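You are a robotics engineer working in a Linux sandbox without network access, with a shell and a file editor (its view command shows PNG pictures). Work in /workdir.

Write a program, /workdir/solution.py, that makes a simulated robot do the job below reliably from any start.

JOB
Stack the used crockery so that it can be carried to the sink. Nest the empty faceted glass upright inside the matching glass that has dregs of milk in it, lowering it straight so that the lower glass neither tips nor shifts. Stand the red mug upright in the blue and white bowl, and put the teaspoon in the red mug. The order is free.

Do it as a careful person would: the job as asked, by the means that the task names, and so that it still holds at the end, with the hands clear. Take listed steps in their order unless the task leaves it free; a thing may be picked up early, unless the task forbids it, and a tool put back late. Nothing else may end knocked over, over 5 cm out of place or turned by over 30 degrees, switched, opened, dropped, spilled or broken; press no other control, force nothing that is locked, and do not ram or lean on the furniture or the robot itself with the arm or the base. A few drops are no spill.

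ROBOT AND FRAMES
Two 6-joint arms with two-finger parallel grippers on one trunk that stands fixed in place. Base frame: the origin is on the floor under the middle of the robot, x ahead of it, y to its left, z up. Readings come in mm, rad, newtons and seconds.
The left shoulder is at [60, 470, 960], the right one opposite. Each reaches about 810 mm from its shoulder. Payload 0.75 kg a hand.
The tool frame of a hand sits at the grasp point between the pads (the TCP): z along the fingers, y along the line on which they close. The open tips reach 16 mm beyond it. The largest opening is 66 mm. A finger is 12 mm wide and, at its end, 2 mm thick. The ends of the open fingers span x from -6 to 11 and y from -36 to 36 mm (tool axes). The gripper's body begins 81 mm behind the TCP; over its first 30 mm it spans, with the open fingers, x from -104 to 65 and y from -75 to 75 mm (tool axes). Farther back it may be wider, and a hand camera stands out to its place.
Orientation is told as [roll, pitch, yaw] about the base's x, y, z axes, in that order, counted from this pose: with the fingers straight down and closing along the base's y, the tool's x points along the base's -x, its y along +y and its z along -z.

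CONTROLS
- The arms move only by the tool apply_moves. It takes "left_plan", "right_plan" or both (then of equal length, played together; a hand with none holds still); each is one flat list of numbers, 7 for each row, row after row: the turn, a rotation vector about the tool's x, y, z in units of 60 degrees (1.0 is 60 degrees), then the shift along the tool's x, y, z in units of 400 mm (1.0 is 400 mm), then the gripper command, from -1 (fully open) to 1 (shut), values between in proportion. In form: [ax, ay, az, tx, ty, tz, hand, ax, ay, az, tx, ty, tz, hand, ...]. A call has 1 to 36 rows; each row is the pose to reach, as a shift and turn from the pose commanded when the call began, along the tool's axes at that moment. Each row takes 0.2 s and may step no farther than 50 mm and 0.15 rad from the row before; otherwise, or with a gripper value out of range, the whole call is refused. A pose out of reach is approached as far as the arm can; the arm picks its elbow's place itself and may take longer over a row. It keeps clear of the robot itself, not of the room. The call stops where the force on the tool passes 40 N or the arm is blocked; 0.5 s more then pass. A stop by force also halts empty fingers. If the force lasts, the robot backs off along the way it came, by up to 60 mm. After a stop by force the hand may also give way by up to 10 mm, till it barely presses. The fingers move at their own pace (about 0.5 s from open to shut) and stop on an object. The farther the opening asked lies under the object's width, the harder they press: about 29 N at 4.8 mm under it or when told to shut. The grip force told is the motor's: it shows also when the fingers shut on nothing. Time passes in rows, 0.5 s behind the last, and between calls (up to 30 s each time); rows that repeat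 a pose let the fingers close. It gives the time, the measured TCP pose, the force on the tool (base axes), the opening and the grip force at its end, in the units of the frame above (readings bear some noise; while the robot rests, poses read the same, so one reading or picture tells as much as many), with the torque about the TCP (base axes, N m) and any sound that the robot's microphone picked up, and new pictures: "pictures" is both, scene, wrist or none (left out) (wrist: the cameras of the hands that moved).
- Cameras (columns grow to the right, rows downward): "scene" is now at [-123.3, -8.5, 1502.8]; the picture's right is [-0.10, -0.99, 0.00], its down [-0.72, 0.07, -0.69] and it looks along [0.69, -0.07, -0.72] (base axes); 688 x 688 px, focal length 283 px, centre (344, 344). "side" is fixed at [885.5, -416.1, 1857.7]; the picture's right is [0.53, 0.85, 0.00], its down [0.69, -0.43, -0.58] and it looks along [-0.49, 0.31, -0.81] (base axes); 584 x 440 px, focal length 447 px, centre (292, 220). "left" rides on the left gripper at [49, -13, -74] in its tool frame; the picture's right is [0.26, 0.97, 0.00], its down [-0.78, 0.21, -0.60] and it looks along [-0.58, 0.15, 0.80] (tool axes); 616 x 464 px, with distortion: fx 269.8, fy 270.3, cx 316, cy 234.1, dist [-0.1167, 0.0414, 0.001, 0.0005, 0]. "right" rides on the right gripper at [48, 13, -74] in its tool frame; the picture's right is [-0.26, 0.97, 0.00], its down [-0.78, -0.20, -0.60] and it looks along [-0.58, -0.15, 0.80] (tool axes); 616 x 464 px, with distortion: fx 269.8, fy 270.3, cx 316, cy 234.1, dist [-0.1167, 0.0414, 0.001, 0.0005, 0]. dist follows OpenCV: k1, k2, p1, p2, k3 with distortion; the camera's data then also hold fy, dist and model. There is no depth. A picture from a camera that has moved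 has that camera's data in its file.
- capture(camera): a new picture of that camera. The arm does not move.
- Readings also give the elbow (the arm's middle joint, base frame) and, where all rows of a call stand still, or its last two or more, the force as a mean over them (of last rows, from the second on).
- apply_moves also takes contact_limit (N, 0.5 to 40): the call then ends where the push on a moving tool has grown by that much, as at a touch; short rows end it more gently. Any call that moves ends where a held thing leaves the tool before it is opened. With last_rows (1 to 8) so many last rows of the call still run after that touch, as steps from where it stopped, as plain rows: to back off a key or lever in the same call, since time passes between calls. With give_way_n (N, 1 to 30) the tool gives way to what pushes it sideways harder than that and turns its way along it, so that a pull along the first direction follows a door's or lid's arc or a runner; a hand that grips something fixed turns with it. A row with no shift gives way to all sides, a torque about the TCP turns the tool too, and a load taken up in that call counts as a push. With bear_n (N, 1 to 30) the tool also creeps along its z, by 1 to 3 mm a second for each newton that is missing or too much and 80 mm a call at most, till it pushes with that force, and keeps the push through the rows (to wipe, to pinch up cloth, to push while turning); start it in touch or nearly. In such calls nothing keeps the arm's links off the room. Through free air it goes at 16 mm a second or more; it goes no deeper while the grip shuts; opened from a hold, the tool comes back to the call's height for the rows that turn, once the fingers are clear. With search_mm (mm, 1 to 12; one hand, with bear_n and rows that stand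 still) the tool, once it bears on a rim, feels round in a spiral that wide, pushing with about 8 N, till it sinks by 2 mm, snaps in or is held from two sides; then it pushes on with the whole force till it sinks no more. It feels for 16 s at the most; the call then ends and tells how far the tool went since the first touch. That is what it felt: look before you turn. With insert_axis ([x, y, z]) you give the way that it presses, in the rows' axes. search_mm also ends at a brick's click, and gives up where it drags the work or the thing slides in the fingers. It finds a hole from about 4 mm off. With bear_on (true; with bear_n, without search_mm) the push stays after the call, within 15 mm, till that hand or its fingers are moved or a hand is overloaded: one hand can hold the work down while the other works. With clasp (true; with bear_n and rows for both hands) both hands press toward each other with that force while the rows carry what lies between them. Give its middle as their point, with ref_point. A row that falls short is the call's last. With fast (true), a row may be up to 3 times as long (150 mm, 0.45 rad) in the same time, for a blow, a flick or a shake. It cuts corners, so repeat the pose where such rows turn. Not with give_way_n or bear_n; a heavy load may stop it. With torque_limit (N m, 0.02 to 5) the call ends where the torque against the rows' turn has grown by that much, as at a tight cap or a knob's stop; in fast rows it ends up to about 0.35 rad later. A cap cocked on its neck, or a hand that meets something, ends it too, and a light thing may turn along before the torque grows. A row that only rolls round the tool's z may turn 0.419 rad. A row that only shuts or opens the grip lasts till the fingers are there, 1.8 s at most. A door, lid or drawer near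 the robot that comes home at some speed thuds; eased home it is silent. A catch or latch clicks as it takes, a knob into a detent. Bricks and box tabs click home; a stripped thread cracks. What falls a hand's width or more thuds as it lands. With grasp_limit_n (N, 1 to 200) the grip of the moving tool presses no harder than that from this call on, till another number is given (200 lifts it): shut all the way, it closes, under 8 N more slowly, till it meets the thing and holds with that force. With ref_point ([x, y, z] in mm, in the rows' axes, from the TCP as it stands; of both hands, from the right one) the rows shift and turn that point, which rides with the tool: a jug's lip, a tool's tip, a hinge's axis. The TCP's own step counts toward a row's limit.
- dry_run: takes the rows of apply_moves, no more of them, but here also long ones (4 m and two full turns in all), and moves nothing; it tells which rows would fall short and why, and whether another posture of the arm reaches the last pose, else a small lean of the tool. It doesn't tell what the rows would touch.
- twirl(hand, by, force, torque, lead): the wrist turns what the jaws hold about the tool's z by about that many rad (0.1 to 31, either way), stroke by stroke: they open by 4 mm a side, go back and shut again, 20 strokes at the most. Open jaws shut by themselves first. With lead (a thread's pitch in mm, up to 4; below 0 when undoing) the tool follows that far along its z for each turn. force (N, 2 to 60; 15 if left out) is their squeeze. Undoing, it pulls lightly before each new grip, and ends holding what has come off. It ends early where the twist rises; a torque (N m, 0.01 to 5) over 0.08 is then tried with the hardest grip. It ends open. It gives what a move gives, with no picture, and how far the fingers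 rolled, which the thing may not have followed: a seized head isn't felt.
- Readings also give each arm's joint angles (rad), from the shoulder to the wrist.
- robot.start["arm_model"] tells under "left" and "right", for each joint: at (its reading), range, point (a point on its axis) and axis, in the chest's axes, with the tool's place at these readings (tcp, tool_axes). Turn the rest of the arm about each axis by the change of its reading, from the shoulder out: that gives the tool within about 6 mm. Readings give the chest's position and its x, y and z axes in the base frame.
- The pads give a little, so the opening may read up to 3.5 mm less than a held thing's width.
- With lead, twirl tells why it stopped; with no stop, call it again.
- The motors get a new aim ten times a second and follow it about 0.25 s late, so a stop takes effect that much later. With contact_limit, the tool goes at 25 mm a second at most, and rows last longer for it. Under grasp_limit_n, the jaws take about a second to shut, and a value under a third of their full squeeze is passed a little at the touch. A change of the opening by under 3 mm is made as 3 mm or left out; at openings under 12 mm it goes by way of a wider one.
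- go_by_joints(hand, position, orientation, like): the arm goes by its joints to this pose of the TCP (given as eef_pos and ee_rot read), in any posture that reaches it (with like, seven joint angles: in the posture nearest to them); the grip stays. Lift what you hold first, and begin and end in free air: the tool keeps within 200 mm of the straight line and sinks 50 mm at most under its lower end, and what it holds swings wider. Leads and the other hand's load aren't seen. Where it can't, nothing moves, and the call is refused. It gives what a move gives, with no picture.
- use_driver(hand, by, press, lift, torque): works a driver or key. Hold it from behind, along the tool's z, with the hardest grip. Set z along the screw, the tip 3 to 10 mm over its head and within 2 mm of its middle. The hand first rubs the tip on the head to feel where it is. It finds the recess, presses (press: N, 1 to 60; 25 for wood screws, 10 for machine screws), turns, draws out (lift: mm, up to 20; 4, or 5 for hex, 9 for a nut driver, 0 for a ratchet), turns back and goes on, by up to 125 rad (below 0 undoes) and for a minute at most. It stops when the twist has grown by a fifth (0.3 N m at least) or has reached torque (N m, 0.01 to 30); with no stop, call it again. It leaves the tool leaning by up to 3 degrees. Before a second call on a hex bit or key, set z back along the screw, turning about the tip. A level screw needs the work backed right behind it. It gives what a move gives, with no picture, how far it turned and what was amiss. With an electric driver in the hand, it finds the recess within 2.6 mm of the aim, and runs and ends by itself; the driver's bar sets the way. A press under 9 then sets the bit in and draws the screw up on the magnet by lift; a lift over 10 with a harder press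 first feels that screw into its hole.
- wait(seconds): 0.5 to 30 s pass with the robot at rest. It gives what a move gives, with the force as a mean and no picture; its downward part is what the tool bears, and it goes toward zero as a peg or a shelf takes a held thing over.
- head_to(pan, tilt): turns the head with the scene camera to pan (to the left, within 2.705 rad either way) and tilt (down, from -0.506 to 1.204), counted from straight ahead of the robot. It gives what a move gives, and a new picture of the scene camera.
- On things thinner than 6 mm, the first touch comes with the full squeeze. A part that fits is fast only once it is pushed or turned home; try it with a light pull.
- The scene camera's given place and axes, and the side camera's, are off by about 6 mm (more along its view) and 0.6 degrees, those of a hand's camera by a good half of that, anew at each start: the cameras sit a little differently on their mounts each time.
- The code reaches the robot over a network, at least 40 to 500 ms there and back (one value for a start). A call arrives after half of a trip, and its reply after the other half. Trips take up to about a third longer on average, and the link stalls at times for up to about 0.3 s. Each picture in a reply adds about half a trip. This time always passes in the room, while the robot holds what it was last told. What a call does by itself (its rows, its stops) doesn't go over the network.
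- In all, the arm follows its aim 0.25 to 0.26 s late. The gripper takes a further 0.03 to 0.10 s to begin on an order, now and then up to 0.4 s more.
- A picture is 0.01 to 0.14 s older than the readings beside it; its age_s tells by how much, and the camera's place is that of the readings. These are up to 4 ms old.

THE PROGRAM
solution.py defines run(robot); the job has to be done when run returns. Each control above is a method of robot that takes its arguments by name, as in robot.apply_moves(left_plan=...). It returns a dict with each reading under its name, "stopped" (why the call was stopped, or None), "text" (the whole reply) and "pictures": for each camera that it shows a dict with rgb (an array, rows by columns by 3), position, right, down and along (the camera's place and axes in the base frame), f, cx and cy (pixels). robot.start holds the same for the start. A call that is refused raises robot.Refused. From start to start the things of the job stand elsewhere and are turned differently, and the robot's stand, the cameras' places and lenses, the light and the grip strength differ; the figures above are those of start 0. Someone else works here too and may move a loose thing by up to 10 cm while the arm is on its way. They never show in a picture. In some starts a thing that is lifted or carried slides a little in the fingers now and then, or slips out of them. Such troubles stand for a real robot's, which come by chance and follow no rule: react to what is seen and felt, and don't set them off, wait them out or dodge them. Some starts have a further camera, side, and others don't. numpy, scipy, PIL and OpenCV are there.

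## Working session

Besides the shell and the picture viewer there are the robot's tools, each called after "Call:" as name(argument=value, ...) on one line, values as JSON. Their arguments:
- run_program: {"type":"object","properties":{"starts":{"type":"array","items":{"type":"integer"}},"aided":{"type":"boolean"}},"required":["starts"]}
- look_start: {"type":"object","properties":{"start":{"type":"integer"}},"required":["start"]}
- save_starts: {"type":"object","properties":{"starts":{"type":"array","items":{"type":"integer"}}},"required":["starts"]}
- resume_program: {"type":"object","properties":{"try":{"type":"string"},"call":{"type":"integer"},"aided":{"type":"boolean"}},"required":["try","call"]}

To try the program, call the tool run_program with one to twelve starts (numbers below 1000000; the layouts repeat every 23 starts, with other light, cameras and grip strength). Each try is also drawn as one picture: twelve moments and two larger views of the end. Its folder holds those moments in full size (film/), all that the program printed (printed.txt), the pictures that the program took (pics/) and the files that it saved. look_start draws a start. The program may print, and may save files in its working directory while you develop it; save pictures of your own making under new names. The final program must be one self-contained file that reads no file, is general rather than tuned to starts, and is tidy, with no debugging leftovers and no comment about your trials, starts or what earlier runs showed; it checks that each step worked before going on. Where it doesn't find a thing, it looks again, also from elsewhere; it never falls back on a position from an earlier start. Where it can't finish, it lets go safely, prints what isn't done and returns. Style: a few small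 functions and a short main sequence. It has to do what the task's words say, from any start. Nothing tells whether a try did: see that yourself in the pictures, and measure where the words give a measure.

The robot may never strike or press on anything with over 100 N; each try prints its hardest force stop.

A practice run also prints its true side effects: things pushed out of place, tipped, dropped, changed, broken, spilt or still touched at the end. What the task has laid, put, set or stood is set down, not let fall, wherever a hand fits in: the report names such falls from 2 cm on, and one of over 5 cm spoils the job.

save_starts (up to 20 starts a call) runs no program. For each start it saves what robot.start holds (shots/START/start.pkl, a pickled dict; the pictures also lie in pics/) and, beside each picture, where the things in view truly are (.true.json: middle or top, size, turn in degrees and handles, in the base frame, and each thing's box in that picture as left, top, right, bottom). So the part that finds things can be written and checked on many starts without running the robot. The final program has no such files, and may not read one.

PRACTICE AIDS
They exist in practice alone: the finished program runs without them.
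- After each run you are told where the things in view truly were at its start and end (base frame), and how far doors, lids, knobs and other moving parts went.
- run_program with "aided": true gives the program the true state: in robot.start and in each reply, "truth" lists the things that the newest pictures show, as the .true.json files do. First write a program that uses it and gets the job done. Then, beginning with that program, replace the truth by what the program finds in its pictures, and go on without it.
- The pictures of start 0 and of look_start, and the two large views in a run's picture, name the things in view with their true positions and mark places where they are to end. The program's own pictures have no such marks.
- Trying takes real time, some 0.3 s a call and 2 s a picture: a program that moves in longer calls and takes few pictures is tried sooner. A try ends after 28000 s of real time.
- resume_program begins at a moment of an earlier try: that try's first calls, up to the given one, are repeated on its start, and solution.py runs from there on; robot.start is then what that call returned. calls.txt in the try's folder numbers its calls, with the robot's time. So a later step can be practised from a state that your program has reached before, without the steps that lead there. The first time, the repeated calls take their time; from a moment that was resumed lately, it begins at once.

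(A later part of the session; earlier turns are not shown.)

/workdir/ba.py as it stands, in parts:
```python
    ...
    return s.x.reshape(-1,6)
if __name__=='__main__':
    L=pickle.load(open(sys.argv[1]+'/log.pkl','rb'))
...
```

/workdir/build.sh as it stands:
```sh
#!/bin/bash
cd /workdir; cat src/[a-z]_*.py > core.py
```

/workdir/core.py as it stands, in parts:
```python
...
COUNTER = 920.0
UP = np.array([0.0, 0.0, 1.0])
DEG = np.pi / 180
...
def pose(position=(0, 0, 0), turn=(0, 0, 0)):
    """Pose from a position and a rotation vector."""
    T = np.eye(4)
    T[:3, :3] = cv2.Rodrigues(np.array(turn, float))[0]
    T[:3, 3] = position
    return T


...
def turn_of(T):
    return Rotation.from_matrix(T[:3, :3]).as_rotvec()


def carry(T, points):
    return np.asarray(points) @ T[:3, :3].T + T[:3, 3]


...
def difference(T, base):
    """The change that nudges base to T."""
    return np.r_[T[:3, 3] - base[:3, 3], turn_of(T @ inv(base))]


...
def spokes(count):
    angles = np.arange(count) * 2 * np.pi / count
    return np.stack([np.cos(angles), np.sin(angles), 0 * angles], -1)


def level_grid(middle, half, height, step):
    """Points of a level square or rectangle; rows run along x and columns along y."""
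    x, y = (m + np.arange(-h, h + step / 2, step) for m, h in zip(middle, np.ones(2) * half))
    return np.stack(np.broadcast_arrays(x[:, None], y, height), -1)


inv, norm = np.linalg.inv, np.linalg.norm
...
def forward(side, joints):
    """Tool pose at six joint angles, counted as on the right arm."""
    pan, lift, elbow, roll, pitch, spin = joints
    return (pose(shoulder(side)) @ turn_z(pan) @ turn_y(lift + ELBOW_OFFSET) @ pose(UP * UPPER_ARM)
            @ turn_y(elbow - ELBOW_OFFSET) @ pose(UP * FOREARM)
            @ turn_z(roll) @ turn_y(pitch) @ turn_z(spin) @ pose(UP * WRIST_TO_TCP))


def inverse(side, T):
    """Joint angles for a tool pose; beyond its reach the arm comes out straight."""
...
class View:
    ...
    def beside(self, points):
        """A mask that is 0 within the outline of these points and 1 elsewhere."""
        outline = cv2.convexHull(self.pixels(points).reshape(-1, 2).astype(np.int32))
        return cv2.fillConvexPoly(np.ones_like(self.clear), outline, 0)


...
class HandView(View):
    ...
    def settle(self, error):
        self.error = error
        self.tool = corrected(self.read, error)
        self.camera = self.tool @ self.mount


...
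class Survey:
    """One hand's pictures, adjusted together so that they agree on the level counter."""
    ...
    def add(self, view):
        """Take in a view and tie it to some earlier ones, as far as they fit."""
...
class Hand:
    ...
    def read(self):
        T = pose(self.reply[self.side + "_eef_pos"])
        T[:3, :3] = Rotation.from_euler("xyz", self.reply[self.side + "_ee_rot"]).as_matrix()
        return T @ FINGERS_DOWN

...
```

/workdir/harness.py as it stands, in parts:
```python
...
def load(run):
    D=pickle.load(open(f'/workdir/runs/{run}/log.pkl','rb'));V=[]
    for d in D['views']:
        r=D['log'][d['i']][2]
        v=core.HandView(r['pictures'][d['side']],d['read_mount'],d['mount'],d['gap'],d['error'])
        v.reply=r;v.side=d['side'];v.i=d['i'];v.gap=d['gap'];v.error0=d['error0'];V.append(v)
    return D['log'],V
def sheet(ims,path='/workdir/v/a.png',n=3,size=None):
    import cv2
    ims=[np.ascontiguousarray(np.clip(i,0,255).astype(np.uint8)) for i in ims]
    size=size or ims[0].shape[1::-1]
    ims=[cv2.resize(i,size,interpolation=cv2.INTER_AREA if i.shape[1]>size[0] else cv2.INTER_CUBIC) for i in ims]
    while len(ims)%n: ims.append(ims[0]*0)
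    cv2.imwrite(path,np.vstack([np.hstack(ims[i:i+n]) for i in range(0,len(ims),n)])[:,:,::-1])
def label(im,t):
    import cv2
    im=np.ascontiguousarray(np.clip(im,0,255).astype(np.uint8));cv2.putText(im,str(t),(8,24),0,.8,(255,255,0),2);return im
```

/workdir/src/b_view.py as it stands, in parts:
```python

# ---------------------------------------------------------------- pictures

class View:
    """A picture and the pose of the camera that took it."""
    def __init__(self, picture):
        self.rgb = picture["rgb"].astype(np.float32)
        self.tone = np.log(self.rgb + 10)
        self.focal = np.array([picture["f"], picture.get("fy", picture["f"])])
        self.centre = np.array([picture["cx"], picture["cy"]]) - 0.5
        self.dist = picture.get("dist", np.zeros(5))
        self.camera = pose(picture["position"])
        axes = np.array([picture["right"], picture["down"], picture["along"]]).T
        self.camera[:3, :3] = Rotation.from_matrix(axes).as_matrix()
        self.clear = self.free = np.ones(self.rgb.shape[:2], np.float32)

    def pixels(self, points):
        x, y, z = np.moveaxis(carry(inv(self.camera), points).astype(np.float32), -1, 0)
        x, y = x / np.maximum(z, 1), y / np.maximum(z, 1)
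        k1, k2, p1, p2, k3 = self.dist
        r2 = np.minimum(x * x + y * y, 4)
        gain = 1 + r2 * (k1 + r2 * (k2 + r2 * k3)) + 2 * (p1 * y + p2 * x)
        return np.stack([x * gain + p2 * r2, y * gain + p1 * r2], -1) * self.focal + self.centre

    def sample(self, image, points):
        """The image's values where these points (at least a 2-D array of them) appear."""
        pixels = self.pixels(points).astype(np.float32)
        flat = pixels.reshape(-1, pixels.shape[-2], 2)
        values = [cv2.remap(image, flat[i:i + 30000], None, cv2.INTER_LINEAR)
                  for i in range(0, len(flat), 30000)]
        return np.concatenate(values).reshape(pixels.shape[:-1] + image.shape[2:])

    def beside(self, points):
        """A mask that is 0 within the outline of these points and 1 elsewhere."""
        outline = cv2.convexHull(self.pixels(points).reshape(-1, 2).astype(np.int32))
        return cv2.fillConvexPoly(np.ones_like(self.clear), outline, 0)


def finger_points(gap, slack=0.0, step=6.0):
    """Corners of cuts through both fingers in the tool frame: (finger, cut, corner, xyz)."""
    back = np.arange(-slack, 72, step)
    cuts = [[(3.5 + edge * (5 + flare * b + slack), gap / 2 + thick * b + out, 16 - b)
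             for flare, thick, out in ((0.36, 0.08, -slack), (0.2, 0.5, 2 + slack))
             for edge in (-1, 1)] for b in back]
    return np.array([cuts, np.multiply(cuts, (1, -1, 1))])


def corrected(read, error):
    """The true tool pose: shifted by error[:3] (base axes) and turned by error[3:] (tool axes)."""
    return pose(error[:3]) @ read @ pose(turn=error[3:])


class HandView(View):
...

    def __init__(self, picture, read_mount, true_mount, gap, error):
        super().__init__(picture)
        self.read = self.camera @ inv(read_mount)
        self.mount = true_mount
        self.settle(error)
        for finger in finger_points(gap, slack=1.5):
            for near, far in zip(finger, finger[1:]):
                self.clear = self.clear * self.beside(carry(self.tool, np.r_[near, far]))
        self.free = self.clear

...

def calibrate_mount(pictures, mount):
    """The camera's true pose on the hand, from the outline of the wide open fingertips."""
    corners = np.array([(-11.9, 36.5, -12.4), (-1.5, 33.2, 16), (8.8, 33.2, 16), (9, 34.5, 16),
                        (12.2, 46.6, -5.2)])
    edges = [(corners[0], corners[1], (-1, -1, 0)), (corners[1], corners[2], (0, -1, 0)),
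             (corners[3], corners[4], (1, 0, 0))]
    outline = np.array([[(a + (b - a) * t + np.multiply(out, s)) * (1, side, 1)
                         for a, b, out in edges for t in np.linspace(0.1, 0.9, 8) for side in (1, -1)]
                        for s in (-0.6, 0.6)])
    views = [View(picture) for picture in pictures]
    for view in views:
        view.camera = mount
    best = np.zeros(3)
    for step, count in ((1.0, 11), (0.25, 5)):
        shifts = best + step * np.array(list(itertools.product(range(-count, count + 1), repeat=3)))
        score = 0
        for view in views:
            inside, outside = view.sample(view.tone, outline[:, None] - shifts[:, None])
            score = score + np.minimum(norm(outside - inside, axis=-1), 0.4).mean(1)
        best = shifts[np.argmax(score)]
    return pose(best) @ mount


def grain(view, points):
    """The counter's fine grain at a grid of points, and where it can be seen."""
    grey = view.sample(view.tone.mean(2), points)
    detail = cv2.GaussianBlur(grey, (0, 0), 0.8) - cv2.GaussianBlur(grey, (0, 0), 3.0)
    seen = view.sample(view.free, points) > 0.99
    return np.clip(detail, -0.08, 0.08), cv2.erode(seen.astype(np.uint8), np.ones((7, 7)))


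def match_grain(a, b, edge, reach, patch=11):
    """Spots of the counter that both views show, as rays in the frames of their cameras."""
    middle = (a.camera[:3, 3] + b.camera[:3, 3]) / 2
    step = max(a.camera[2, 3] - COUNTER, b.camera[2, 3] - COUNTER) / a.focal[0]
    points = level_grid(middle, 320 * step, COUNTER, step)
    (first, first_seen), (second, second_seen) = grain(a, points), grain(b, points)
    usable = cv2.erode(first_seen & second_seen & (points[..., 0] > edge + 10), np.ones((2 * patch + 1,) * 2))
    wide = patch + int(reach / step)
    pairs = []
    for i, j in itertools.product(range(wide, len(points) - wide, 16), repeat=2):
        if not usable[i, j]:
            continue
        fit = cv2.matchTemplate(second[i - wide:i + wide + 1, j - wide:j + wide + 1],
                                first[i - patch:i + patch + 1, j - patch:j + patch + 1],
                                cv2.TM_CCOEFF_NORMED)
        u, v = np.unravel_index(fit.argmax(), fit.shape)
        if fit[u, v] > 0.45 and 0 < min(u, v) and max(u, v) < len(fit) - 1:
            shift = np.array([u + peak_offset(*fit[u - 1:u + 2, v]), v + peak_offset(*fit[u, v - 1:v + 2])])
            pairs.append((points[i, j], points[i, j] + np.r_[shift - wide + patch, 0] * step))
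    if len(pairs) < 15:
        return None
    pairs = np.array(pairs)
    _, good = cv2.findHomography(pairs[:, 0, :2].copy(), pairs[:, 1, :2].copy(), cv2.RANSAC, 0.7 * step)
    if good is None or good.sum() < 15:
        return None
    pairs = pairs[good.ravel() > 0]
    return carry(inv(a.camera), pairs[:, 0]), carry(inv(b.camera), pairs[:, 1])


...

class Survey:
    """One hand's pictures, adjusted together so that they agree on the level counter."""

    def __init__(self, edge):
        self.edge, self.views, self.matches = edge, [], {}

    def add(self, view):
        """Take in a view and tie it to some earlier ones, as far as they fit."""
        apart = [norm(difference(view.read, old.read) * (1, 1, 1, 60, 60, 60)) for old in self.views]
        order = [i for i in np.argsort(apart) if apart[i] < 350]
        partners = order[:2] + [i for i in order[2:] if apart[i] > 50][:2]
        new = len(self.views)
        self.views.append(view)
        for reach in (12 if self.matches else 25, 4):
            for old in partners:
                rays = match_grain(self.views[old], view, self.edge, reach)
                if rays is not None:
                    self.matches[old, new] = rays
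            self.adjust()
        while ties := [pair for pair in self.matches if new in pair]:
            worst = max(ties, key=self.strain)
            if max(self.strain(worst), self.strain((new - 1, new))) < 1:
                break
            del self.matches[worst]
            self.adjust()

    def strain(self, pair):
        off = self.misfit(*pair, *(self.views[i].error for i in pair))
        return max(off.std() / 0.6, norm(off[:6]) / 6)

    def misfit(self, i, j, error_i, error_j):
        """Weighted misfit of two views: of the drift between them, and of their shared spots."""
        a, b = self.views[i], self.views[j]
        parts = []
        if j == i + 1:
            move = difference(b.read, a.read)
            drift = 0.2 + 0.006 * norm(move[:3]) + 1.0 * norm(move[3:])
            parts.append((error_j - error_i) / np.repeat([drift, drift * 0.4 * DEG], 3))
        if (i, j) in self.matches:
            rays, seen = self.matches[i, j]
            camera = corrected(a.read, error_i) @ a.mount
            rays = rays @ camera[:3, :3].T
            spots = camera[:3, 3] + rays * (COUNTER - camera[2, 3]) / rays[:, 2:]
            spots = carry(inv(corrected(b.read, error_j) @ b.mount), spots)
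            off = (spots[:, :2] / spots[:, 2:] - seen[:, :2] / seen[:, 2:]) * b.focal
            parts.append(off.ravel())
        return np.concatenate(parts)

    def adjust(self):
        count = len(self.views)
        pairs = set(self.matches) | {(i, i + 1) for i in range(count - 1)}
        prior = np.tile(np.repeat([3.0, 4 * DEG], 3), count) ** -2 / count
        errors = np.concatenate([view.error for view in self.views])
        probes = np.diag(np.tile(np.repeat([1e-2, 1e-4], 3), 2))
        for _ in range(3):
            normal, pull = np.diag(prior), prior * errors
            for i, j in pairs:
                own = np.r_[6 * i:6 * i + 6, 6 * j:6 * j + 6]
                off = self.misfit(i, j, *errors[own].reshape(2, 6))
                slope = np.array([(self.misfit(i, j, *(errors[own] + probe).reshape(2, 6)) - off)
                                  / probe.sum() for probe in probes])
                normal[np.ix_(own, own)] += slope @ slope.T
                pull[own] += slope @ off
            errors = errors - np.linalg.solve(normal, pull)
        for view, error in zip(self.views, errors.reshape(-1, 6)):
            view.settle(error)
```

View /workdir/v/a.png

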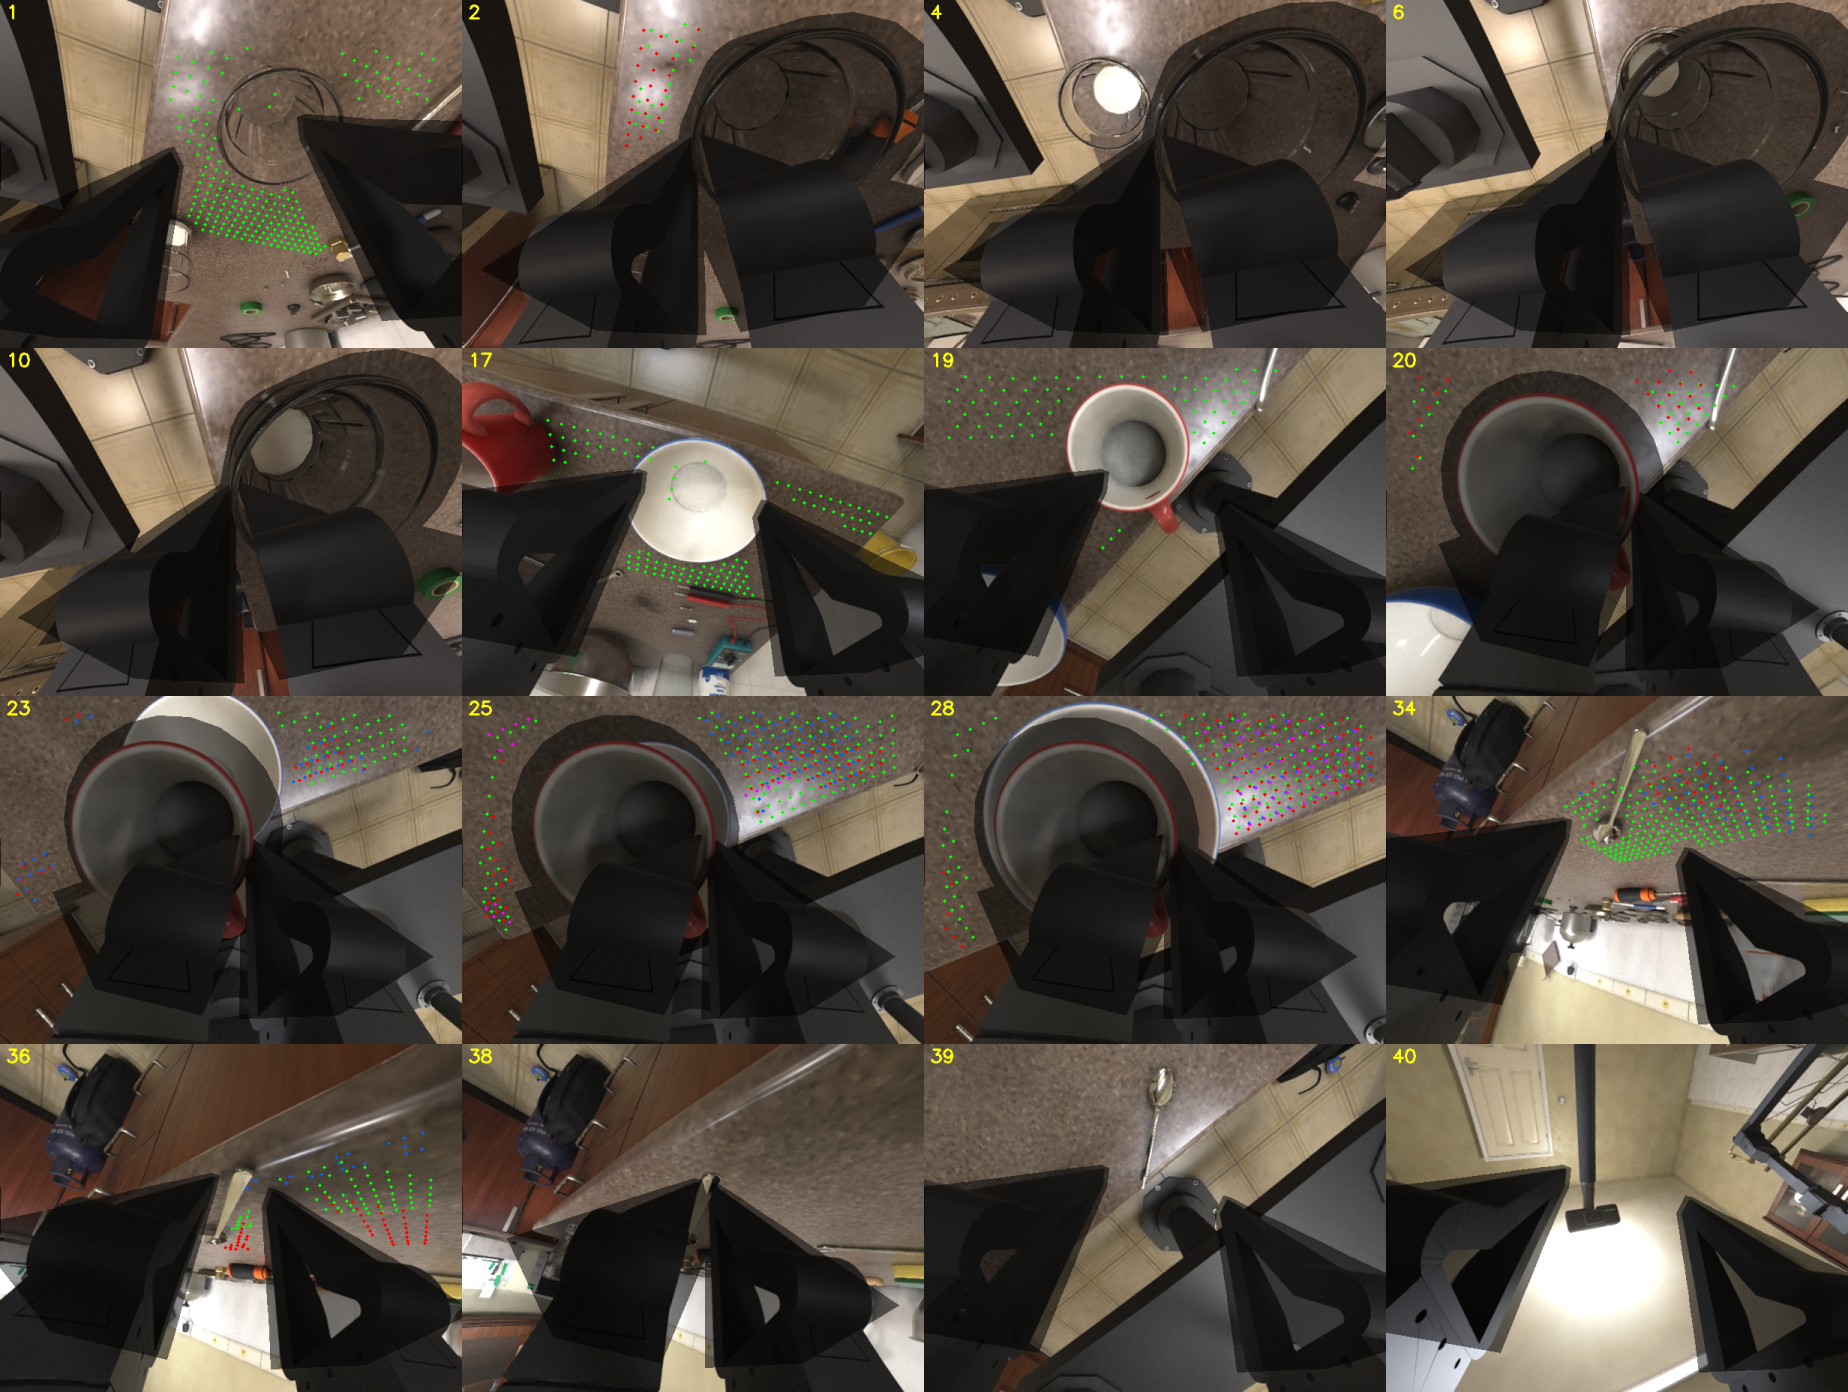

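```bash
cd /workdir && cat > t9.py <<'E'
from harness import *
from core import *
import time,os
np.set_printoptions(precision=2)
run,side=sys.argv[1:3]
fn=f'v/sv_{run}_{side}.pkl'
if not os.path.exists(fn):
  log,V=load(run)
  S=Survey(368);e=np.zeros(6)
  for k,v in enumerate(V):
    if v.side!=side: continue
    v.settle(e);v.load=0
    if v.gap<9:
        t=[t for t in v.reply['truth'] if t['name'] in('mug','faceted glass')]
        if t:
            t=min(t,key=lambda t:norm(np.array(t['centre'])+(0,0,45)-v.tool[:3,3]));c=np.array(t['centre'],float)
            if t['name']=='mug': c[:2]-=19*np.array([np.cos(t['yaw']*DEG),np.sin(t['yaw']*DEG)])
            if norm(c-v.tool[:3,3])<90: v.free=v.clear*v.beside(c+np.r_[spokes(24)*47+UP*50,spokes(24)*40-UP*48]);v.load=1
    S.add(v);e=v.error
  pickle.dump(([(v.read,v.mount,v.load,v.error) for v in S.views],S.matches),open(fn,'wb'))
views,M=pickle.load(open(fn,'rb'))
Q=[inverse(side,v[0]) for v in views]
def torque(q):
    T=lambda q:(forward(side,q)@pose((0,0,-100)))[2,3]
    return np.array([(T(q+d*1e-4)-T(q))/1e-4 for d in np.eye(6)])/300
TQ=[torque(q) for q in Q]
def tool(k,p):
    return pose(p[12:15])@forward(side,Q[k]+(p[:6]+p[15:21]*TQ[k]+p[21:27]*TQ[k]*views[k][2])*DEG)@pose(p[6:9],p[9:12]*DEG)
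def res(p,sig,per=False):
    C=[tool(k,p)@v[1] for k,v in enumerate(views)];o=[]
    for (i,j),(rays,seen) in M.items():
        rays=rays[::3]@C[i][:3,:3].T;seen=seen[::3];s=C[i][:3,3]+rays*(COUNTER-C[i][2,3])/rays[:,2:];s=carry(inv(C[j]),s)
        o.append(((s[:,:2]/s[:,2:]-seen[:,:2]/seen[:,2:])*270).ravel())
    if per: return o
    return np.r_[np.concatenate(o),p/sig*.3]
z=1e-4
for name,sig in [('joints',[3]*6+[z]*3+[.4]*3+[z,z,3]+[z]*12),('joints+tool',[3]*6+[5]*3+[3]*3+[z,z,3]+[z]*12),('+flex',[3]*6+[5]*3+[3]*3+[z,z,3]+[1]*6+[z]*6),('+load',[3]*6+[5]*3+[3]*3+[z,z,3]+[1]*12)]:
    sig=np.array(sig);r=least_squares(res,np.zeros(27),args=(sig,),loss='soft_l1',f_scale=1,x_scale=sig,max_nfev=25)
    o=res(r.x,sig,True);print(name,'rms',np.concatenate(o).std().round(2),'\n  q',r.x[:6],'tool',r.x[6:12],'z',r.x[14].round(1),'flex',r.x[15:21],r.x[21:])
print([(tuple(int(a) for a in k),round(float(np.sqrt((x**2).mean())),1)) for k,x in zip(M,o)])
for k in range(0,len(views),2): print(k,(tool(k,r.x)-views[k][0])[:3,3],turn_of(inv(views[k][0])@tool(k,r.x))/DEG,views[k][3][3:]/DEG)
E
python t9.py 008_start2 left; python t9.py 007_start2 right;python t9.py 007_start2 left
```

```text
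joints rms 0.86 
  q [-0.04 -0.26  0.55 -3.27 -1.12  0.86] tool [-0.   -0.    0.    0.36 -0.01  0.02] z 1.2 flex [-0.  0.  0.  0.  0. -0.] [-0.  0.  0.  0.  0.  0.]
joints+tool rms 0.41 
  q [-0.08  0.26  0.17 -3.53 -1.03  0.54] tool [-2.32 -0.11  1.24  0.33  0.38  0.53] z 3.5 flex [-0. -0.  0.  0.  0. -0.] [-0.  0.  0.  0.  0.  0.]
+flex rms 0.35 
  q [-0.08  0.26  1.21 -3.48 -1.05  0.49] tool [-2.3  -0.26 -1.33  0.35  0.36  0.53] z -0.8 flex [ 0.    0.06  1.12  2.36 -0.64  0.  ] [ 0.  0.  0. -0.  0.  0.]
+load rms 0.35 
  q [-0.03  0.08  1.36 -3.47 -1.07  0.49] tool [-2.37 -0.32 -1.52  0.34  0.37  0.49] z -1.2 flex [ 0.    0.01  1.13  3.15 -0.52 -0.  ] [-0.   -0.04  0.07 -1.31 -0.62  0.  ]
[((0, 1), 0.3), ((2, 3), 0.5), ((3, 4), 0.5), ((2, 4), 0.4), ((1, 6), 0.3), ((0, 6), 0.3), ((3, 6), 0.2), ((2, 6), 0.3), ((6, 7), 0.3), ((1, 7), 0.4), ((0, 7), 0.4), ((7, 8), 0.2), ((6, 8), 0.2), ((1, 8), 0.4), ((0, 8), 0.4), ((8, 9), 0.3), ((7, 9), 0.3), ((6, 9), 0.3), ((1, 9), 0.4), ((9, 10), 0.2), ((8, 10), 0.3), ((7, 10), 0.3), ((6, 10), 0.3), ((10, 11), 0.3), ((9, 11), 0.4), ((8, 11), 0.2), ((7, 11), 0.3), ((11, 12), 0.2), ((10, 12), 0.3), ((9, 12), 0.5), ((8, 12), 0.2), ((12, 13), 0.4), ((11, 13), 0.3), ((9, 13), 0.2), ((8, 13), 0.4), ((13, 14), 0.4), ((12, 14), 0.4), ((9, 14), 0.4), ((8, 14), 0.3), ((14, 15), 0.2), ((13, 15), 0.2), ((9, 15), 0.3), ((8, 15), 0.3), ((17, 18), 0.4), ((4, 18), 0.4), ((2, 18), 0.4), ((18, 19), 0.7), ((17, 19), 0.3), ((2, 19), 0.5), ((18, 20), 0.5), ((17, 20), 0.3), ((19, 20), 0.8), ((18, 21), 0.3), ((17, 21), 0.4)]
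0 [  1.36 -12.75  -0.91] [3.81 0.78 1.63] [4.14 0.79 0.72]
2 [-7.47 -8.32  0.21] [-2.71  2.26  0.48] [-2.33  2.24 -0.65]
4 [-6.88 -8.07  0.39] [-2.58  2.16 -0.14] [-2.11  2.24 -1.24]
6 [  0.   -10.15   1.45] [-2.16  2.83 -0.05] [-1.89  2.95 -1.08]
8 [ -3.09 -10.32   0.52] [-2.65  2.12  0.02] [-2.53  2.2  -1.01]
10 [-2.93 -9.73  0.35] [-2.47  2.06 -0.46] [-2.27  2.13 -1.45]
12 [-2.79 -9.24  0.31] [-2.32  2.06 -0.73] [-2.06  2.14 -1.72]
14 [-2.73 -9.06  0.37] [-2.26  2.06 -0.81] [-1.99  2.12 -1.8 ]
16 [ -3.14 -10.09   0.31] [-2.57  2.18 -0.18] [-1.94  2.06 -1.82]
18 [-5.81 -8.    1.81] [ 2.86 -0.27 -1.34] [ 2.33 -0.17 -2.24]
20 [-4.68 -6.65  1.59] [ 2.37 -0.25 -1.79] [ 1.71 -0.13 -2.67]
22 [-5.29 -7.55  2.01] [ 2.66 -0.36 -1.56] [ 1.66 -0.15 -2.66]
24 [ 1.29 -0.76 12.  ] [-0.7  -3.47  3.03] [ 1.63 -0.15 -2.62]
joints rms 0.41 
  q [-0.02  0.79 -0.01 -1.37  0.74 -3.12] tool [-0.   -0.    0.   -0.55  0.23 -0.05] z 6.1 flex [-0.  0.  0.  0.  0. -0.] [-0. -0. -0. -0. -0.  0.]
joints+tool rms 0.31 
  q [ 0.06  0.05  0.5  -1.31  0.76 -1.53] tool [-0.81 -0.5   0.89 -0.67  0.45 -1.66] z 3.1 flex [ 0.  0.  0.  0.  0. -0.] [ 0. -0.  0. -0.  0.  0.]
+flex rms 0.29 
  q [-0.03  1.21 -0.24 -1.33  0.85 -1.58] tool [-0.63 -0.43  0.12 -0.66  0.43 -1.61] z 3.3 flex [ 0.    0.53 -0.32  0.63  0.61  0.  ] [-0. -0. -0. -0. -0.  0.]
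+load rms 0.29 
  q [-0.07  1.19 -0.3  -1.32  0.82 -1.7 ] tool [-0.6  -0.43  0.29 -0.66  0.42 -1.48] z 3.9 flex [ 0.    0.5  -0.38  0.67  0.6   0.  ] [-0.   -0.01  0.03 -0.44 -0.23  0.  ]
[((0, 1), 0.2), ((1, 2), 0.3), ((0, 2), 0.4), ((1, 3), 0.2), ((2, 3), 0.3), ((0, 3), 0.2), ((1, 4), 0.2), ((3, 4), 0.2), ((2, 4), 0.3), ((0, 5), 0.3), ((4, 5), 0.3), ((3, 5), 0.3), ((1, 5), 0.2), ((5, 6), 0.4), ((3, 6), 0.5), ((4, 6), 0.4), ((1, 6), 0.3), ((6, 7), 0.3), ((5, 7), 0.4), ((2, 7), 0.4), ((3, 7), 0.4), ((6, 8), 0.4), ((7, 8), 0.4), ((5, 8), 0.5), ((1, 8), 0.6), ((6, 9), 0.3), ((8, 9), 0.3), ((7, 9), 0.5), ((1, 9), 0.3), ((10, 11), 0.3), ((1, 11), 0.3), ((3, 11), 0.3), ((4, 11), 0.2), ((11, 12), 0.5), ((11, 13), 0.1), ((12, 13), 0.3), ((10, 13), 0.3), ((10, 14), 0.2), ((11, 14), 0.2), ((12, 14), 0.2), ((4, 14), 0.2), ((10, 15), 0.3), ((5, 15), 0.3), ((14, 15), 0.3), ((9, 15), 0.4), ((15, 16), 0.4), ((13, 16), 0.2), ((14, 16), 0.2), ((11, 16), 0.2), ((16, 17), 0.2), ((7, 17), 0.4), ((13, 17), 0.5), ((16, 18), 0.2), ((17, 18), 0.1), ((15, 18), 0.4), ((16, 19), 0.3), ((18, 19), 0.3), ((17, 19), 0.3), ((14, 19), 0.3), ((20, 21), 0.2), ((1, 21), 0.4), ((4, 21), 0.3), ((21, 22), 0.3), ((20, 22), 0.3), ((21, 23), 0.2), ((22, 23), 0.4), ((20, 23), 0.2), ((21, 24), 0.4), ((23, 24), 0.3), ((22, 24), 0.5), ((4, 24), 0.2), ((10, 25), 0.2), ((13, 25), 0.2), ((13, 26), 0.1), ((12, 26), 0.2), ((12, 27), 0.2), ((13, 27), 0.1), ((26, 27), 0.1), ((11, 27), 0.1), ((27, 29), 0.2), ((12, 29), 0.3), ((30, 31), 0.3), ((21, 31), 0.2), ((6, 31), 0.6), ((31, 32), 0.2), ((21, 32), 0.2), ((30, 32), 0.3), ((31, 33), 0.2), ((32, 33), 0.2), ((30, 33), 0.2), ((21, 33), 0.2), ((30, 34), 0.3), ((31, 34), 0.4), ((32, 34), 0.2), ((21, 34), 0.3)]
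0 [ 1.02 -5.96 -0.12] [ 0.69 -0.79 -2.73] [ 0.46 -0.99 -4.11]
2 [ 0.41 -6.54 -0.41] [ 0.72 -0.82 -3.23] [ 0.45 -1.09 -4.58]
4 [ 0.81 -6.21 -0.26] [ 0.67 -0.85 -2.86] [ 0.44 -1.05 -4.21]
6 [ 1.   -4.84 -0.4 ] [-1.97  1.74 -2.99] [-1.73  1.94 -4.36]
8 [ 0.88 -4.85 -0.46] [-1.94  1.77 -3.02] [-1.7   2.   -4.36]
10 [ 0.87 -4.84 -2.96] [-1.44 -1.21 -3.49] [-1.14 -0.95 -4.87]
12 [-0.61 -4.82 -2.92] [-1.19 -1.22 -3.81] [-0.94 -1.07 -5.21]
14 [ 0.44 -4.89 -2.97] [-1.41 -1.21 -3.53] [-1.12 -1.02 -4.93]
16 [ 0.22 -4.92 -1.9 ] [-2.27 -0.31 -3.76] [-1.84 -0.03 -5.04]
18 [ 0.02 -4.84 -1.96] [-2.23 -0.39 -3.79] [-1.81 -0.09 -5.11]
20 [ 1.8  -5.59 -1.48] [ 1.02  1.22 -3.51] [ 0.54  0.91 -4.85]
22 [ 0.92 -5.46 -1.3 ] [ 0.87  1.22 -3.94] [ 0.41  0.89 -5.26]
24 [ 1.62 -5.6  -1.4 ] [ 1.01  1.18 -3.68] [ 0.55  0.83 -4.99]
26 [-0.77 -2.74 -4.52] [-0.82 -1.15 -4.01] [-0.11 -0.93 -5.25]
28 [-0.99 -2.74 -4.49] [-0.77 -1.2  -4.03] [-0.06 -0.92 -5.28]
30 [ 1.44 -3.06 -3.71] [-0.24  2.05 -3.83] [-0.99  1.81 -5.02]
32 [-0.44 -2.21 -3.32] [-0.69  1.96 -4.15] [-1.47  1.81 -5.35]
34 [ 0.96 -2.78 -3.7 ] [-0.35  2.02 -3.96] [-1.15  1.85 -5.21]
joints rms 0.51 
  q [ 0.02  0.43  0.77 -3.51 -1.43  1.17] tool [-0.   -0.   -0.    0.37  0.04  0.02] z 11.2 flex [ 0.  0. -0. -0. -0. -0.] [ 0. -0.  0. -0. -0.  0.]
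joints+tool rms 0.28 
  q [-0.11  0.51  0.02 -3.47 -1.07  0.62] tool [-1.34 -0.29 -2.24  0.32  0.34  0.55] z 3.9 flex [-0.  0.  0. -0.  0. -0.] [0. 0. 0. 0. 0. 0.]
+flex rms 0.28 
  q [ 0.02  0.62 -0.14 -3.49 -1.02  0.63] tool [-1.26 -0.21 -2.67  0.3   0.32  0.57] z 4.1 flex [ 0.    0.01 -0.1  -0.15  0.34 -0.  ] [-0.  0.  0. -0.  0.  0.]
+load rms 0.27 
  q [-0.03  0.45 -0.24 -3.49 -0.95  0.65] tool [-1.33 -0.15 -2.91  0.31  0.31  0.55] z 3.8 flex [ 0.   -0.12 -0.17 -0.1   0.51 -0.  ] [-0.    0.01 -0.02  0.07  0.14  0.  ]
[((0, 1), 0.4), ((1, 2), 0.2), ((0, 2), 0.7), ((1, 6), 0.3), ((5, 6), 0.3), ((3, 6), 0.4), ((2, 6), 0.4), ((6, 7), 0.3), ((1, 7), 0.6), ((5, 10), 0.1), ((9, 10), 0.2), ((6, 10), 0.1), ((0, 10), 0.2), ((7, 12), 0.4), ((8, 12), 0.2), ((11, 12), 0.3), ((10, 15), 0.2), ((14, 19), 0.4), ((14, 20), 0.3), ((20, 21), 0.2), ((6, 21), 0.2), ((8, 21), 0.2), ((11, 21), 0.3), ((21, 22), 0.1), ((20, 22), 0.1), ((7, 22), 0.5), ((12, 22), 0.2), ((21, 23), 0.2), ((22, 23), 0.2), ((20, 23), 0.2), ((8, 23), 0.1), ((21, 24), 0.3), ((23, 24), 0.2), ((22, 24), 0.2), ((6, 24), 0.2)]
0 [ -4.57 -12.52   1.54] [ 3.3  -0.95  2.55] [ 3.37 -1.33  1.74]
2 [ -5.85 -12.6    1.02] [ 3.6  -0.87  1.49] [ 3.57 -1.31  0.77]
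4 [ -4.63 -12.65   0.83] [ 3.31 -0.9   2.59] [ 3.48 -1.15  1.04]
6 [ -5.35 -10.21   2.42] [ 3.32  0.27 -0.61] [ 3.15 -0.02 -1.29]
8 [ -5.64 -10.14   2.37] [ 3.35  0.21 -0.56] [ 3.24 -0.04 -1.24]
10 [-5.17 -8.62  2.34] [ 2.91  0.32 -1.18] [ 2.6   0.11 -1.81]
12 [-3.73 -5.5   2.88] [ 2.03  0.23 -1.87] [ 1.65 -0.02 -2.37]
14 [-4.75 -7.68  2.57] [ 2.65  0.28 -1.42] [ 2.37  0.03 -2.01]
16 [-2.87 -3.55  2.74] [ 1.47  0.3  -2.14] [ 1.21  0.2  -2.17]
18 [-3.21 -3.41  2.44] [ 1.51  0.39 -2.13] [ 0.98  0.22 -2.22]
20 [-3.01 -5.93  4.67] [-1.49  1.95 -1.33] [-1.05  2.61 -1.99]
22 [-1.1  -3.69  4.45] [-0.61  1.81 -1.85] [-0.06  2.46 -2.4 ]
24 [-2.79 -5.74  4.61] [-1.39  1.93 -1.41] [-0.96  2.59 -2.03]
```

```bash
cd /workdir
python - <<'E'
s=open('src/b_view.py').read()
a=s.index('def corrected');b=s.index('def calibrate_mount')
s=s[:a]+'''def hand_view(picture, tool, mount, gap):
    """A hand camera's view with the tool at this pose, and the fingers masked."""
    view = View(picture)
    view.camera = tool @ mount
    for finger in finger_points(gap, slack=1.5):
        for near, far in zip(finger, finger[1:]):
            view.hide(carry(tool, np.r_[near, far]))
    return view


'''+s[b:]
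s=s.replace("self.clear = self.free = ","self.clear = ").replace("view.free","view.clear")
a=s.index('    def beside');b=s.index('def finger_points')
s=s[:a]+'''    def sees(self, points):
        return self.sample(self.clear, points) > 0.99

    def hide(self, points):
        """Mask what lies within the outline of these points."""
        cv2.fillConvexPoly(self.clear, cv2.convexHull(self.pixels(points).astype(np.int32)), 0)


'''+s[b:]
s=s.replace('''    seen = view.sample(view.clear, points) > 0.99
    return np.clip(detail, -0.08, 0.08), cv2.erode(seen.astype(np.uint8), np.ones((7, 7)))''','''    return np.clip(detail, -0.08, 0.08), cv2.erode(view.sees(points).astype(np.uint8), np.ones((7, 7)))''')
s=s.replace('''    pairs = pairs[good.ravel() > 0]
''','''    pairs = pairs[good.ravel() > 0][::good.sum() // 80 + 1]
''')
s=s[:s.index('class Survey')]+'''class Survey:
    """An arm's true geometry: the errors of its joints and of its camera's seat are fitted so
    that its pictures agree on the level counter."""

    DOUBT = np.repeat([1.5 * DEG, 2.5 * DEG, 1.5, 0.5 * DEG], 3)

    def __init__(self, side, mount, edge):
        self.side, self.mount, self.edge = side, mount, edge
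        self.errors = np.zeros(12)
        self.views, self.readings, self.matches = [], [], {}

    def tool(self, joints):
        """The true tool pose at these joint readings."""
        return forward(self.side, joints + self.errors[:6]) @ pose(*self.errors[6:].reshape(2, 3))

    def joints(self, tool):
        """The joint readings at this true tool pose."""
        return inverse(self.side, tool @ inv(pose(*self.errors[6:].reshape(2, 3)))) - self.errors[:6]

    def add(self, view, joints):
        """Take in a view and tie it to some earlier ones, as far as they fit."""
        apart = [norm(difference(view.camera, old.camera) * (1, 1, 1, 30, 30, 30)) for old in self.views]
        order = [i for i in np.argsort(apart) if 25 < apart[i] < 300]
        new = len(self.views)
        self.views.append(view)
        self.readings.append(joints)
        for reach in (16, 4) if order else ():
            for old in order[:2] + order[2:][len(order) // 3:][:1]:
                rays = match_grain(self.views[old], view, self.edge, reach)
                if rays is not None:
                    self.matches[old, new] = rays
            self.adjust()
        while self.matches:
            strains = [np.sqrt(np.mean(off ** 2)) for off in self.misfits(self.errors)[2:]]
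            if max(strains) < 1.2:
                break
            del self.matches[list(self.matches)[np.argmax(strains)]]
            self.adjust()

    def misfits(self, errors):
        """How unlikely these errors are in themselves, and how many pixels each match is off."""
        self.errors, parts = errors, []
        tools = [self.tool(joints) for joints in self.readings]
        for view, tool in zip(self.views, tools):
            view.camera = tool @ self.mount
        for (i, j), (rays, seen) in self.matches.items():
            a, b = self.views[i], self.views[j]
            rays = rays @ a.camera[:3, :3].T
            spots = carry(inv(b.camera), a.camera[:3, 3] + rays * (COUNTER - a.camera[2, 3]) / rays[:, 2:])
            parts.append(((spots[:, :2] / spots[:, 2:] - seen[:, :2] / seen[:, 2:]) * b.focal).ravel())
        shift = (tools[0] - forward(self.side, self.readings[0]))[:3, 3]
        return [errors / self.DOUBT, shift / 4] + parts

    def adjust(self):
        fit = least_squares(lambda share: np.concatenate(self.misfits(share * self.DOUBT)),
                            self.errors / self.DOUBT, max_nfev=5)
        self.misfits(fit.x * self.DOUBT)
'''
open('src/b_view.py','w').write(s)
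E
mv src/c_hand.py src/d_hand.py; ./build.sh; cat > t10.py <<'E'
from harness import *
from core import *
import time
np.set_printoptions(precision=2)
def replay(run,side,say=False):
    D=pickle.load(open(f'/workdir/runs/{run}/log.pkl','rb'));S=None;V={}
    for k,d in enumerate(D['views']):
        if d['side']!=side: continue
        r=D['log'][d['i']][2];pic=r['pictures'][side]
        S=S or Survey(side,d['mount'],368)
        q=inverse(side,View(pic).camera@inv(d['read_mount']))
        v=hand_view(pic,S.tool(q),S.mount,d['gap']);v.reply=r;v.q=q;v.gap=d['gap'];V[k]=v
        if d['gap']>20:
            t0=time.time();S.add(v,q);n=len(S.views)-1
            if say: print(k,S.errors[:6]/DEG,S.errors[6:9],S.errors[9:]/DEG,[(int(p[0]),len(r[0])) for p,r in S.matches.items() if p[1]==n],round(time.time()-t0,1))
    for v in V.values(): v.tool=S.tool(v.q);v.camera=v.tool@S.mount
    return V
if __name__=='__main__':
  for run in('008_start2','007_start2'):
    V={}
    for side in('right','left'): V.update(replay(run,side,True))
    pickle.dump(V,open(f'v/{run}.pkl','wb'))
E
python t10.py
```

```text
0 [0. 0. 0. 0. 0. 0.] [0. 0. 0.] [0. 0. 0.] [] 0.0
1 [ 0.3   0.12 -0.09 -0.82  0.74 -2.36] [ 0.02  0.25 -0.18] [-0.04  0.07 -0.09] [(0, 68)] 0.3
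14 [ 0.3   0.12 -0.09 -0.82  0.74 -2.36] [ 0.02  0.25 -0.18] [-0.04  0.07 -0.09] [] 0.4
15 [ 0.52  0.14 -0.04 -1.17  0.32 -3.16] [-0.68 -0.86 -0.91] [-0.06 -0.06 -0.13] [(2, 17), (0, 75)] 0.5
16 [0. 0. 0. 0. 0. 0.] [0. 0. 0.] [0. 0. 0.] [] 0.0
17 [ 1.69 -0.22  0.77 -3.56 -1.09  0.3 ] [ 0.04  0.34 -0.06] [ 0.09 -0.08  0.01] [(0, 50)] 0.3
18 [ 1.69 -0.22  0.77 -3.56 -1.09  0.3 ] [ 0.04  0.34 -0.06] [ 0.09 -0.08  0.01] [] 0.4
19 [ 1.59 -0.47  0.86 -3.37 -1.39  0.88] [0.1  0.37 0.19] [0.22 0.25 0.04] [(2, 63)] 0.5
31 [ 1.72 -0.86  1.22 -3.35 -1.71  0.82] [-1.29 -1.12 -0.56] [0.19 0.26 0.03] [(1, 18)] 0.7
32 [ 1.59 -0.17  0.52 -3.47 -1.19  1.07] [-2.04 -0.09 -1.09] [0.36 0.4  0.04] [(4, 69), (1, 23)] 0.8
33 [ 1.57 -0.09  0.37 -3.43 -1.12  1.11] [-2.41 -0.21 -0.57] [0.32 0.45 0.04] [(3, 16), (2, 38)] 0.5
34 [ 1.59 -0.3   0.58 -3.39 -0.99  0.89] [-2.88 -0.62 -0.79] [0.27 0.61 0.04] [(6, 72), (3, 24)] 0.6
35 [ 1.55  0.21 -0.13 -3.49 -1.18  1.25] [-2.38  0.23  0.45] [0.39 0.41 0.05] [(7, 55), (6, 41), (2, 28)] 0.9
36 [ 1.53  0.3  -0.26 -3.49 -1.17  1.28] [-2.37  0.34  0.51] [0.41 0.41 0.05] [(7, 56), (6, 40), (2, 16)] 0.8
39 [ 1.49  0.33 -0.31 -3.45 -1.14  1.27] [-2.25  0.52  0.43] [0.47 0.38 0.05] [(2, 44), (8, 33)] 0.8
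40 [ 1.49  0.33 -0.31 -3.45 -1.14  1.27] [-2.25  0.52  0.43] [0.47 0.38 0.05] [] 0.6
0 [0. 0. 0. 0. 0. 0.] [0. 0. 0.] [0. 0. 0.] [] 0.0
1 [ 0.47 -0.26  0.4  -1.28  0.6  -0.9 ] [ 0.05  0.41 -0.45] [-0.05  0.32 -0.04] [(0, 76)] 0.3
4 [ 0.5  -0.44  0.75 -1.27  0.34 -1.91] [-0.27  0.51 -0.49] [-0.05  0.26 -0.08] [(0, 61)] 0.3
5 [ 0.55 -0.17  0.47 -1.35  0.81 -1.97] [-0.42 -0.25 -0.63] [-0.6   0.34 -0.08] [(0, 63), (2, 46)] 0.4
6 [ 0.53 -0.18  0.71 -1.31  0.6  -3.11] [-0.35 -0.39 -1.14] [-0.64  0.28 -0.12] [(3, 57), (2, 51), (1, 59)] 0.7
9 [ 0.48  0.05  0.4  -1.23  0.68 -2.74] [-0.2  -0.38 -1.43] [-0.63  0.24 -0.11] [(3, 65), (2, 60), (1, 59)] 0.7
10 [ 0.6   0.02  0.32 -1.26  0.72 -3.05] [-1.1  -0.58  0.89] [-0.67  0.44 -0.12] [(0, 59), (2, 49), (4, 45)] 0.6
11 [ 0.59  0.05  0.23 -1.25  0.79 -3.05] [-1.07 -0.53  0.92] [-0.67  0.45 -0.12] [(6, 79), (2, 56), (4, 56)] 0.7
14 [ 0.59 -0.01  0.28 -1.26  0.79 -3.06] [-1.05 -0.53  1.  ] [-0.67  0.45 -0.12] [(6, 66), (7, 71), (1, 39)] 0.7
15 [ 0.61 -0.12  0.39 -1.34  0.78 -3.1 ] [-0.94 -0.5   0.89] [-0.66  0.45 -0.12] [(3, 47), (5, 42), (7, 41)] 0.6
16 [ 0.59 -0.09  0.31 -1.3   0.85 -3.08] [-0.86 -0.51  0.87] [-0.67  0.43 -0.12] [(9, 63), (4, 56), (7, 62)] 0.7
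19 [ 0.58 -0.02  0.2  -1.29  0.88 -3.06] [-0.82 -0.51  0.75] [-0.67  0.43 -0.12] [(10, 69), (9, 71), (8, 62)] 0.8
20 [ 0.58 -0.03  0.22 -1.29  0.88 -3.05] [-0.81 -0.52  0.73] [-0.68  0.43 -0.12] [(5, 64), (4, 61), (8, 50)] 0.7
21 [ 0.59 -0.08  0.24 -1.33  0.9  -3.04] [-0.79 -0.51  0.9 ] [-0.67  0.43 -0.12] [(12, 62), (2, 66)] 0.9
24 [ 0.59 -0.17  0.35 -1.32  0.88 -3.05] [-0.79 -0.52  1.03] [-0.68  0.43 -0.12] [(13, 70), (12, 80), (0, 72)] 0.9
25 [ 0.58 -0.13  0.33 -1.31  0.85 -3.05] [-0.79 -0.53  0.89] [-0.68  0.42 -0.12] [(6, 77), (8, 71), (11, 60)] 0.8
26 [ 0.56 -0.09  0.28 -1.27  0.82 -3.06] [-0.78 -0.54  0.83] [-0.68  0.42 -0.12] [(8, 54), (15, 65), (4, 79)] 0.9
29 [ 0.56 -0.08  0.28 -1.26  0.81 -3.06] [-0.78 -0.54  0.83] [-0.68  0.42 -0.12] [(16, 76), (8, 70), (1, 55)] 1.0
30 [ 0.57 -0.1   0.31 -1.26  0.81 -3.06] [-0.8  -0.53  0.8 ] [-0.68  0.43 -0.12] [(13, 60), (14, 67), (3, 56)] 0.8
31 [ 0.56 -0.09  0.31 -1.25  0.82 -3.06] [-0.81 -0.55  0.77] [-0.68  0.43 -0.12] [(13, 64), (18, 52)] 0.9
34 [ 0.56 -0.1   0.32 -1.25  0.81 -3.06] [-0.82 -0.55  0.73] [-0.68  0.43 -0.12] [(19, 46), (18, 50), (5, 29)] 1.0
35 [0. 0. 0. 0. 0. 0.] [0. 0. 0.] [0. 0. 0.] [] 0.0
36 [ 1.03  0.03 -0.27 -3.09 -0.8   0.07] [0.36 0.01 0.04] [ 0.15 -0.12  0.  ] [(0, 64)] 0.3
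39 [ 1.03 -0.13 -0.21 -3.15 -0.67  0.41] [0.1  0.26 0.54] [ 0.23 -0.1   0.02] [(1, 65)] 0.3
40 [ 0.82  0.06 -0.19 -3.13 -0.87  0.89] [-0.56  2.47 -2.02] [0.28 0.21 0.04] [(2, 72), (0, 70)] 0.5
41 [ 0.88  0.34 -0.39 -3.43 -0.46  1.05] [-1.    2.93 -1.86] [0.52 0.16 0.04] [(3, 55), (1, 59), (0, 58)] 0.8
44 [ 0.92  0.31 -0.34 -3.46 -0.62  1.21] [-0.79  2.53 -1.89] [0.54 0.33 0.05] [(3, 68), (4, 55), (2, 64)] 0.8
45 [ 0.99  0.38 -0.35 -3.44 -0.52  1.07] [-1.35  1.91 -2.5 ] [0.52 0.24 0.04] [(4, 78), (1, 67), (0, 79)] 0.8
46 [ 1.01  0.26 -0.22 -3.37 -0.66  1.04] [-1.4   1.51 -2.47] [0.46 0.26 0.04] [(5, 65), (6, 40), (2, 69)] 0.8
49 [ 1.03  0.22 -0.2  -3.38 -0.68  1.08] [-1.28  1.33 -2.6 ] [0.47 0.26 0.04] [(7, 73), (5, 60), (1, 63)] 0.8
50 [ 1.11  0.15 -0.07 -3.37 -0.82  1.07] [-1.38  0.56 -2.7 ] [0.43 0.3  0.04] [(5, 31), (6, 34), (1, 53)] 0.7
51 [ 1.13  0.15 -0.06 -3.37 -0.87  1.1 ] [-1.36  0.34 -2.72] [0.43 0.33 0.04] [(4, 26), (6, 50), (7, 15)] 0.8
54 [ 1.15  0.15 -0.04 -3.37 -0.9   1.1 ] [-1.39  0.09 -2.76] [0.4  0.33 0.04] [(8, 30), (3, 61)] 0.7
55 [ 1.17  0.09  0.02 -3.38 -0.95  1.13] [-1.51 -0.05 -2.59] [0.42 0.44 0.05] [(0, 54), (2, 80), (9, 59)] 0.8
56 [ 1.2   0.09  0.06 -3.38 -0.94  1.1 ] [-1.84 -0.24 -2.43] [0.39 0.47 0.04] [(12, 58), (2, 74), (6, 79)] 0.9
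59 [ 1.21  0.08  0.06 -3.39 -0.95  1.1 ] [-1.83 -0.26 -2.42] [0.38 0.48 0.04] [(12, 77), (2, 77), (6, 59)] 0.9
```

```bash
cd /workdir && ls src v | head -40 && cat > t11.py <<'E'
from harness import *
from core import *
V=pickle.load(open('v/008_start2.pkl','rb'))
def centre(t):
    c=np.array(t['centre'],float)
    if t['name']=='mug': c[:2]-=19*np.array([np.cos(t['yaw']*DEG),np.sin(t['yaw']*DEG)])
    c[2]+=t['size'][2]/2;return c
ims=[]
for k,name,n in [(0,'faceted glass',0),(1,'faceted glass',0),(4,'faceted glass',1),(3,'faceted glass',0),(15,'faceted glass',0),(6,'faceted glass',0),(17,'cereal bowl',0),(22,'cereal bowl',0),(18,'mug',0),(19,'mug',0),(21,'mug',0),(32,'mug',0)]:
    v=V[k];t=sorted([t for t in v.reply['truth'] if t['name']==name],key=lambda t:-t['centre'][1])[n];c=centre(t)
    h=100 if 'bowl' in name else 66
    P=level_grid(c,h,c[2],h/220);o=v.sample(v.rgb,P)*1.3
    for p in spokes(36)*t['size'][1]/2: cv2.circle(o,(int(220+p[1]*220/h),int(220+p[0]*220/h)),1,(0,255,0),-1)
    ims.append(label(o[::-1,::-1],k))
sheet(ims,n=4)
E
python t11.py
```

```text
src:
a_geom.py
b_view.py
d_hand.py

v:
007_start2.pkl
008_start2.pkl
a.png
b.png
c.png
sv_007_start2_left.pkl
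sv_007_start2_right.pkl
sv_008_start2_left.pkl
```

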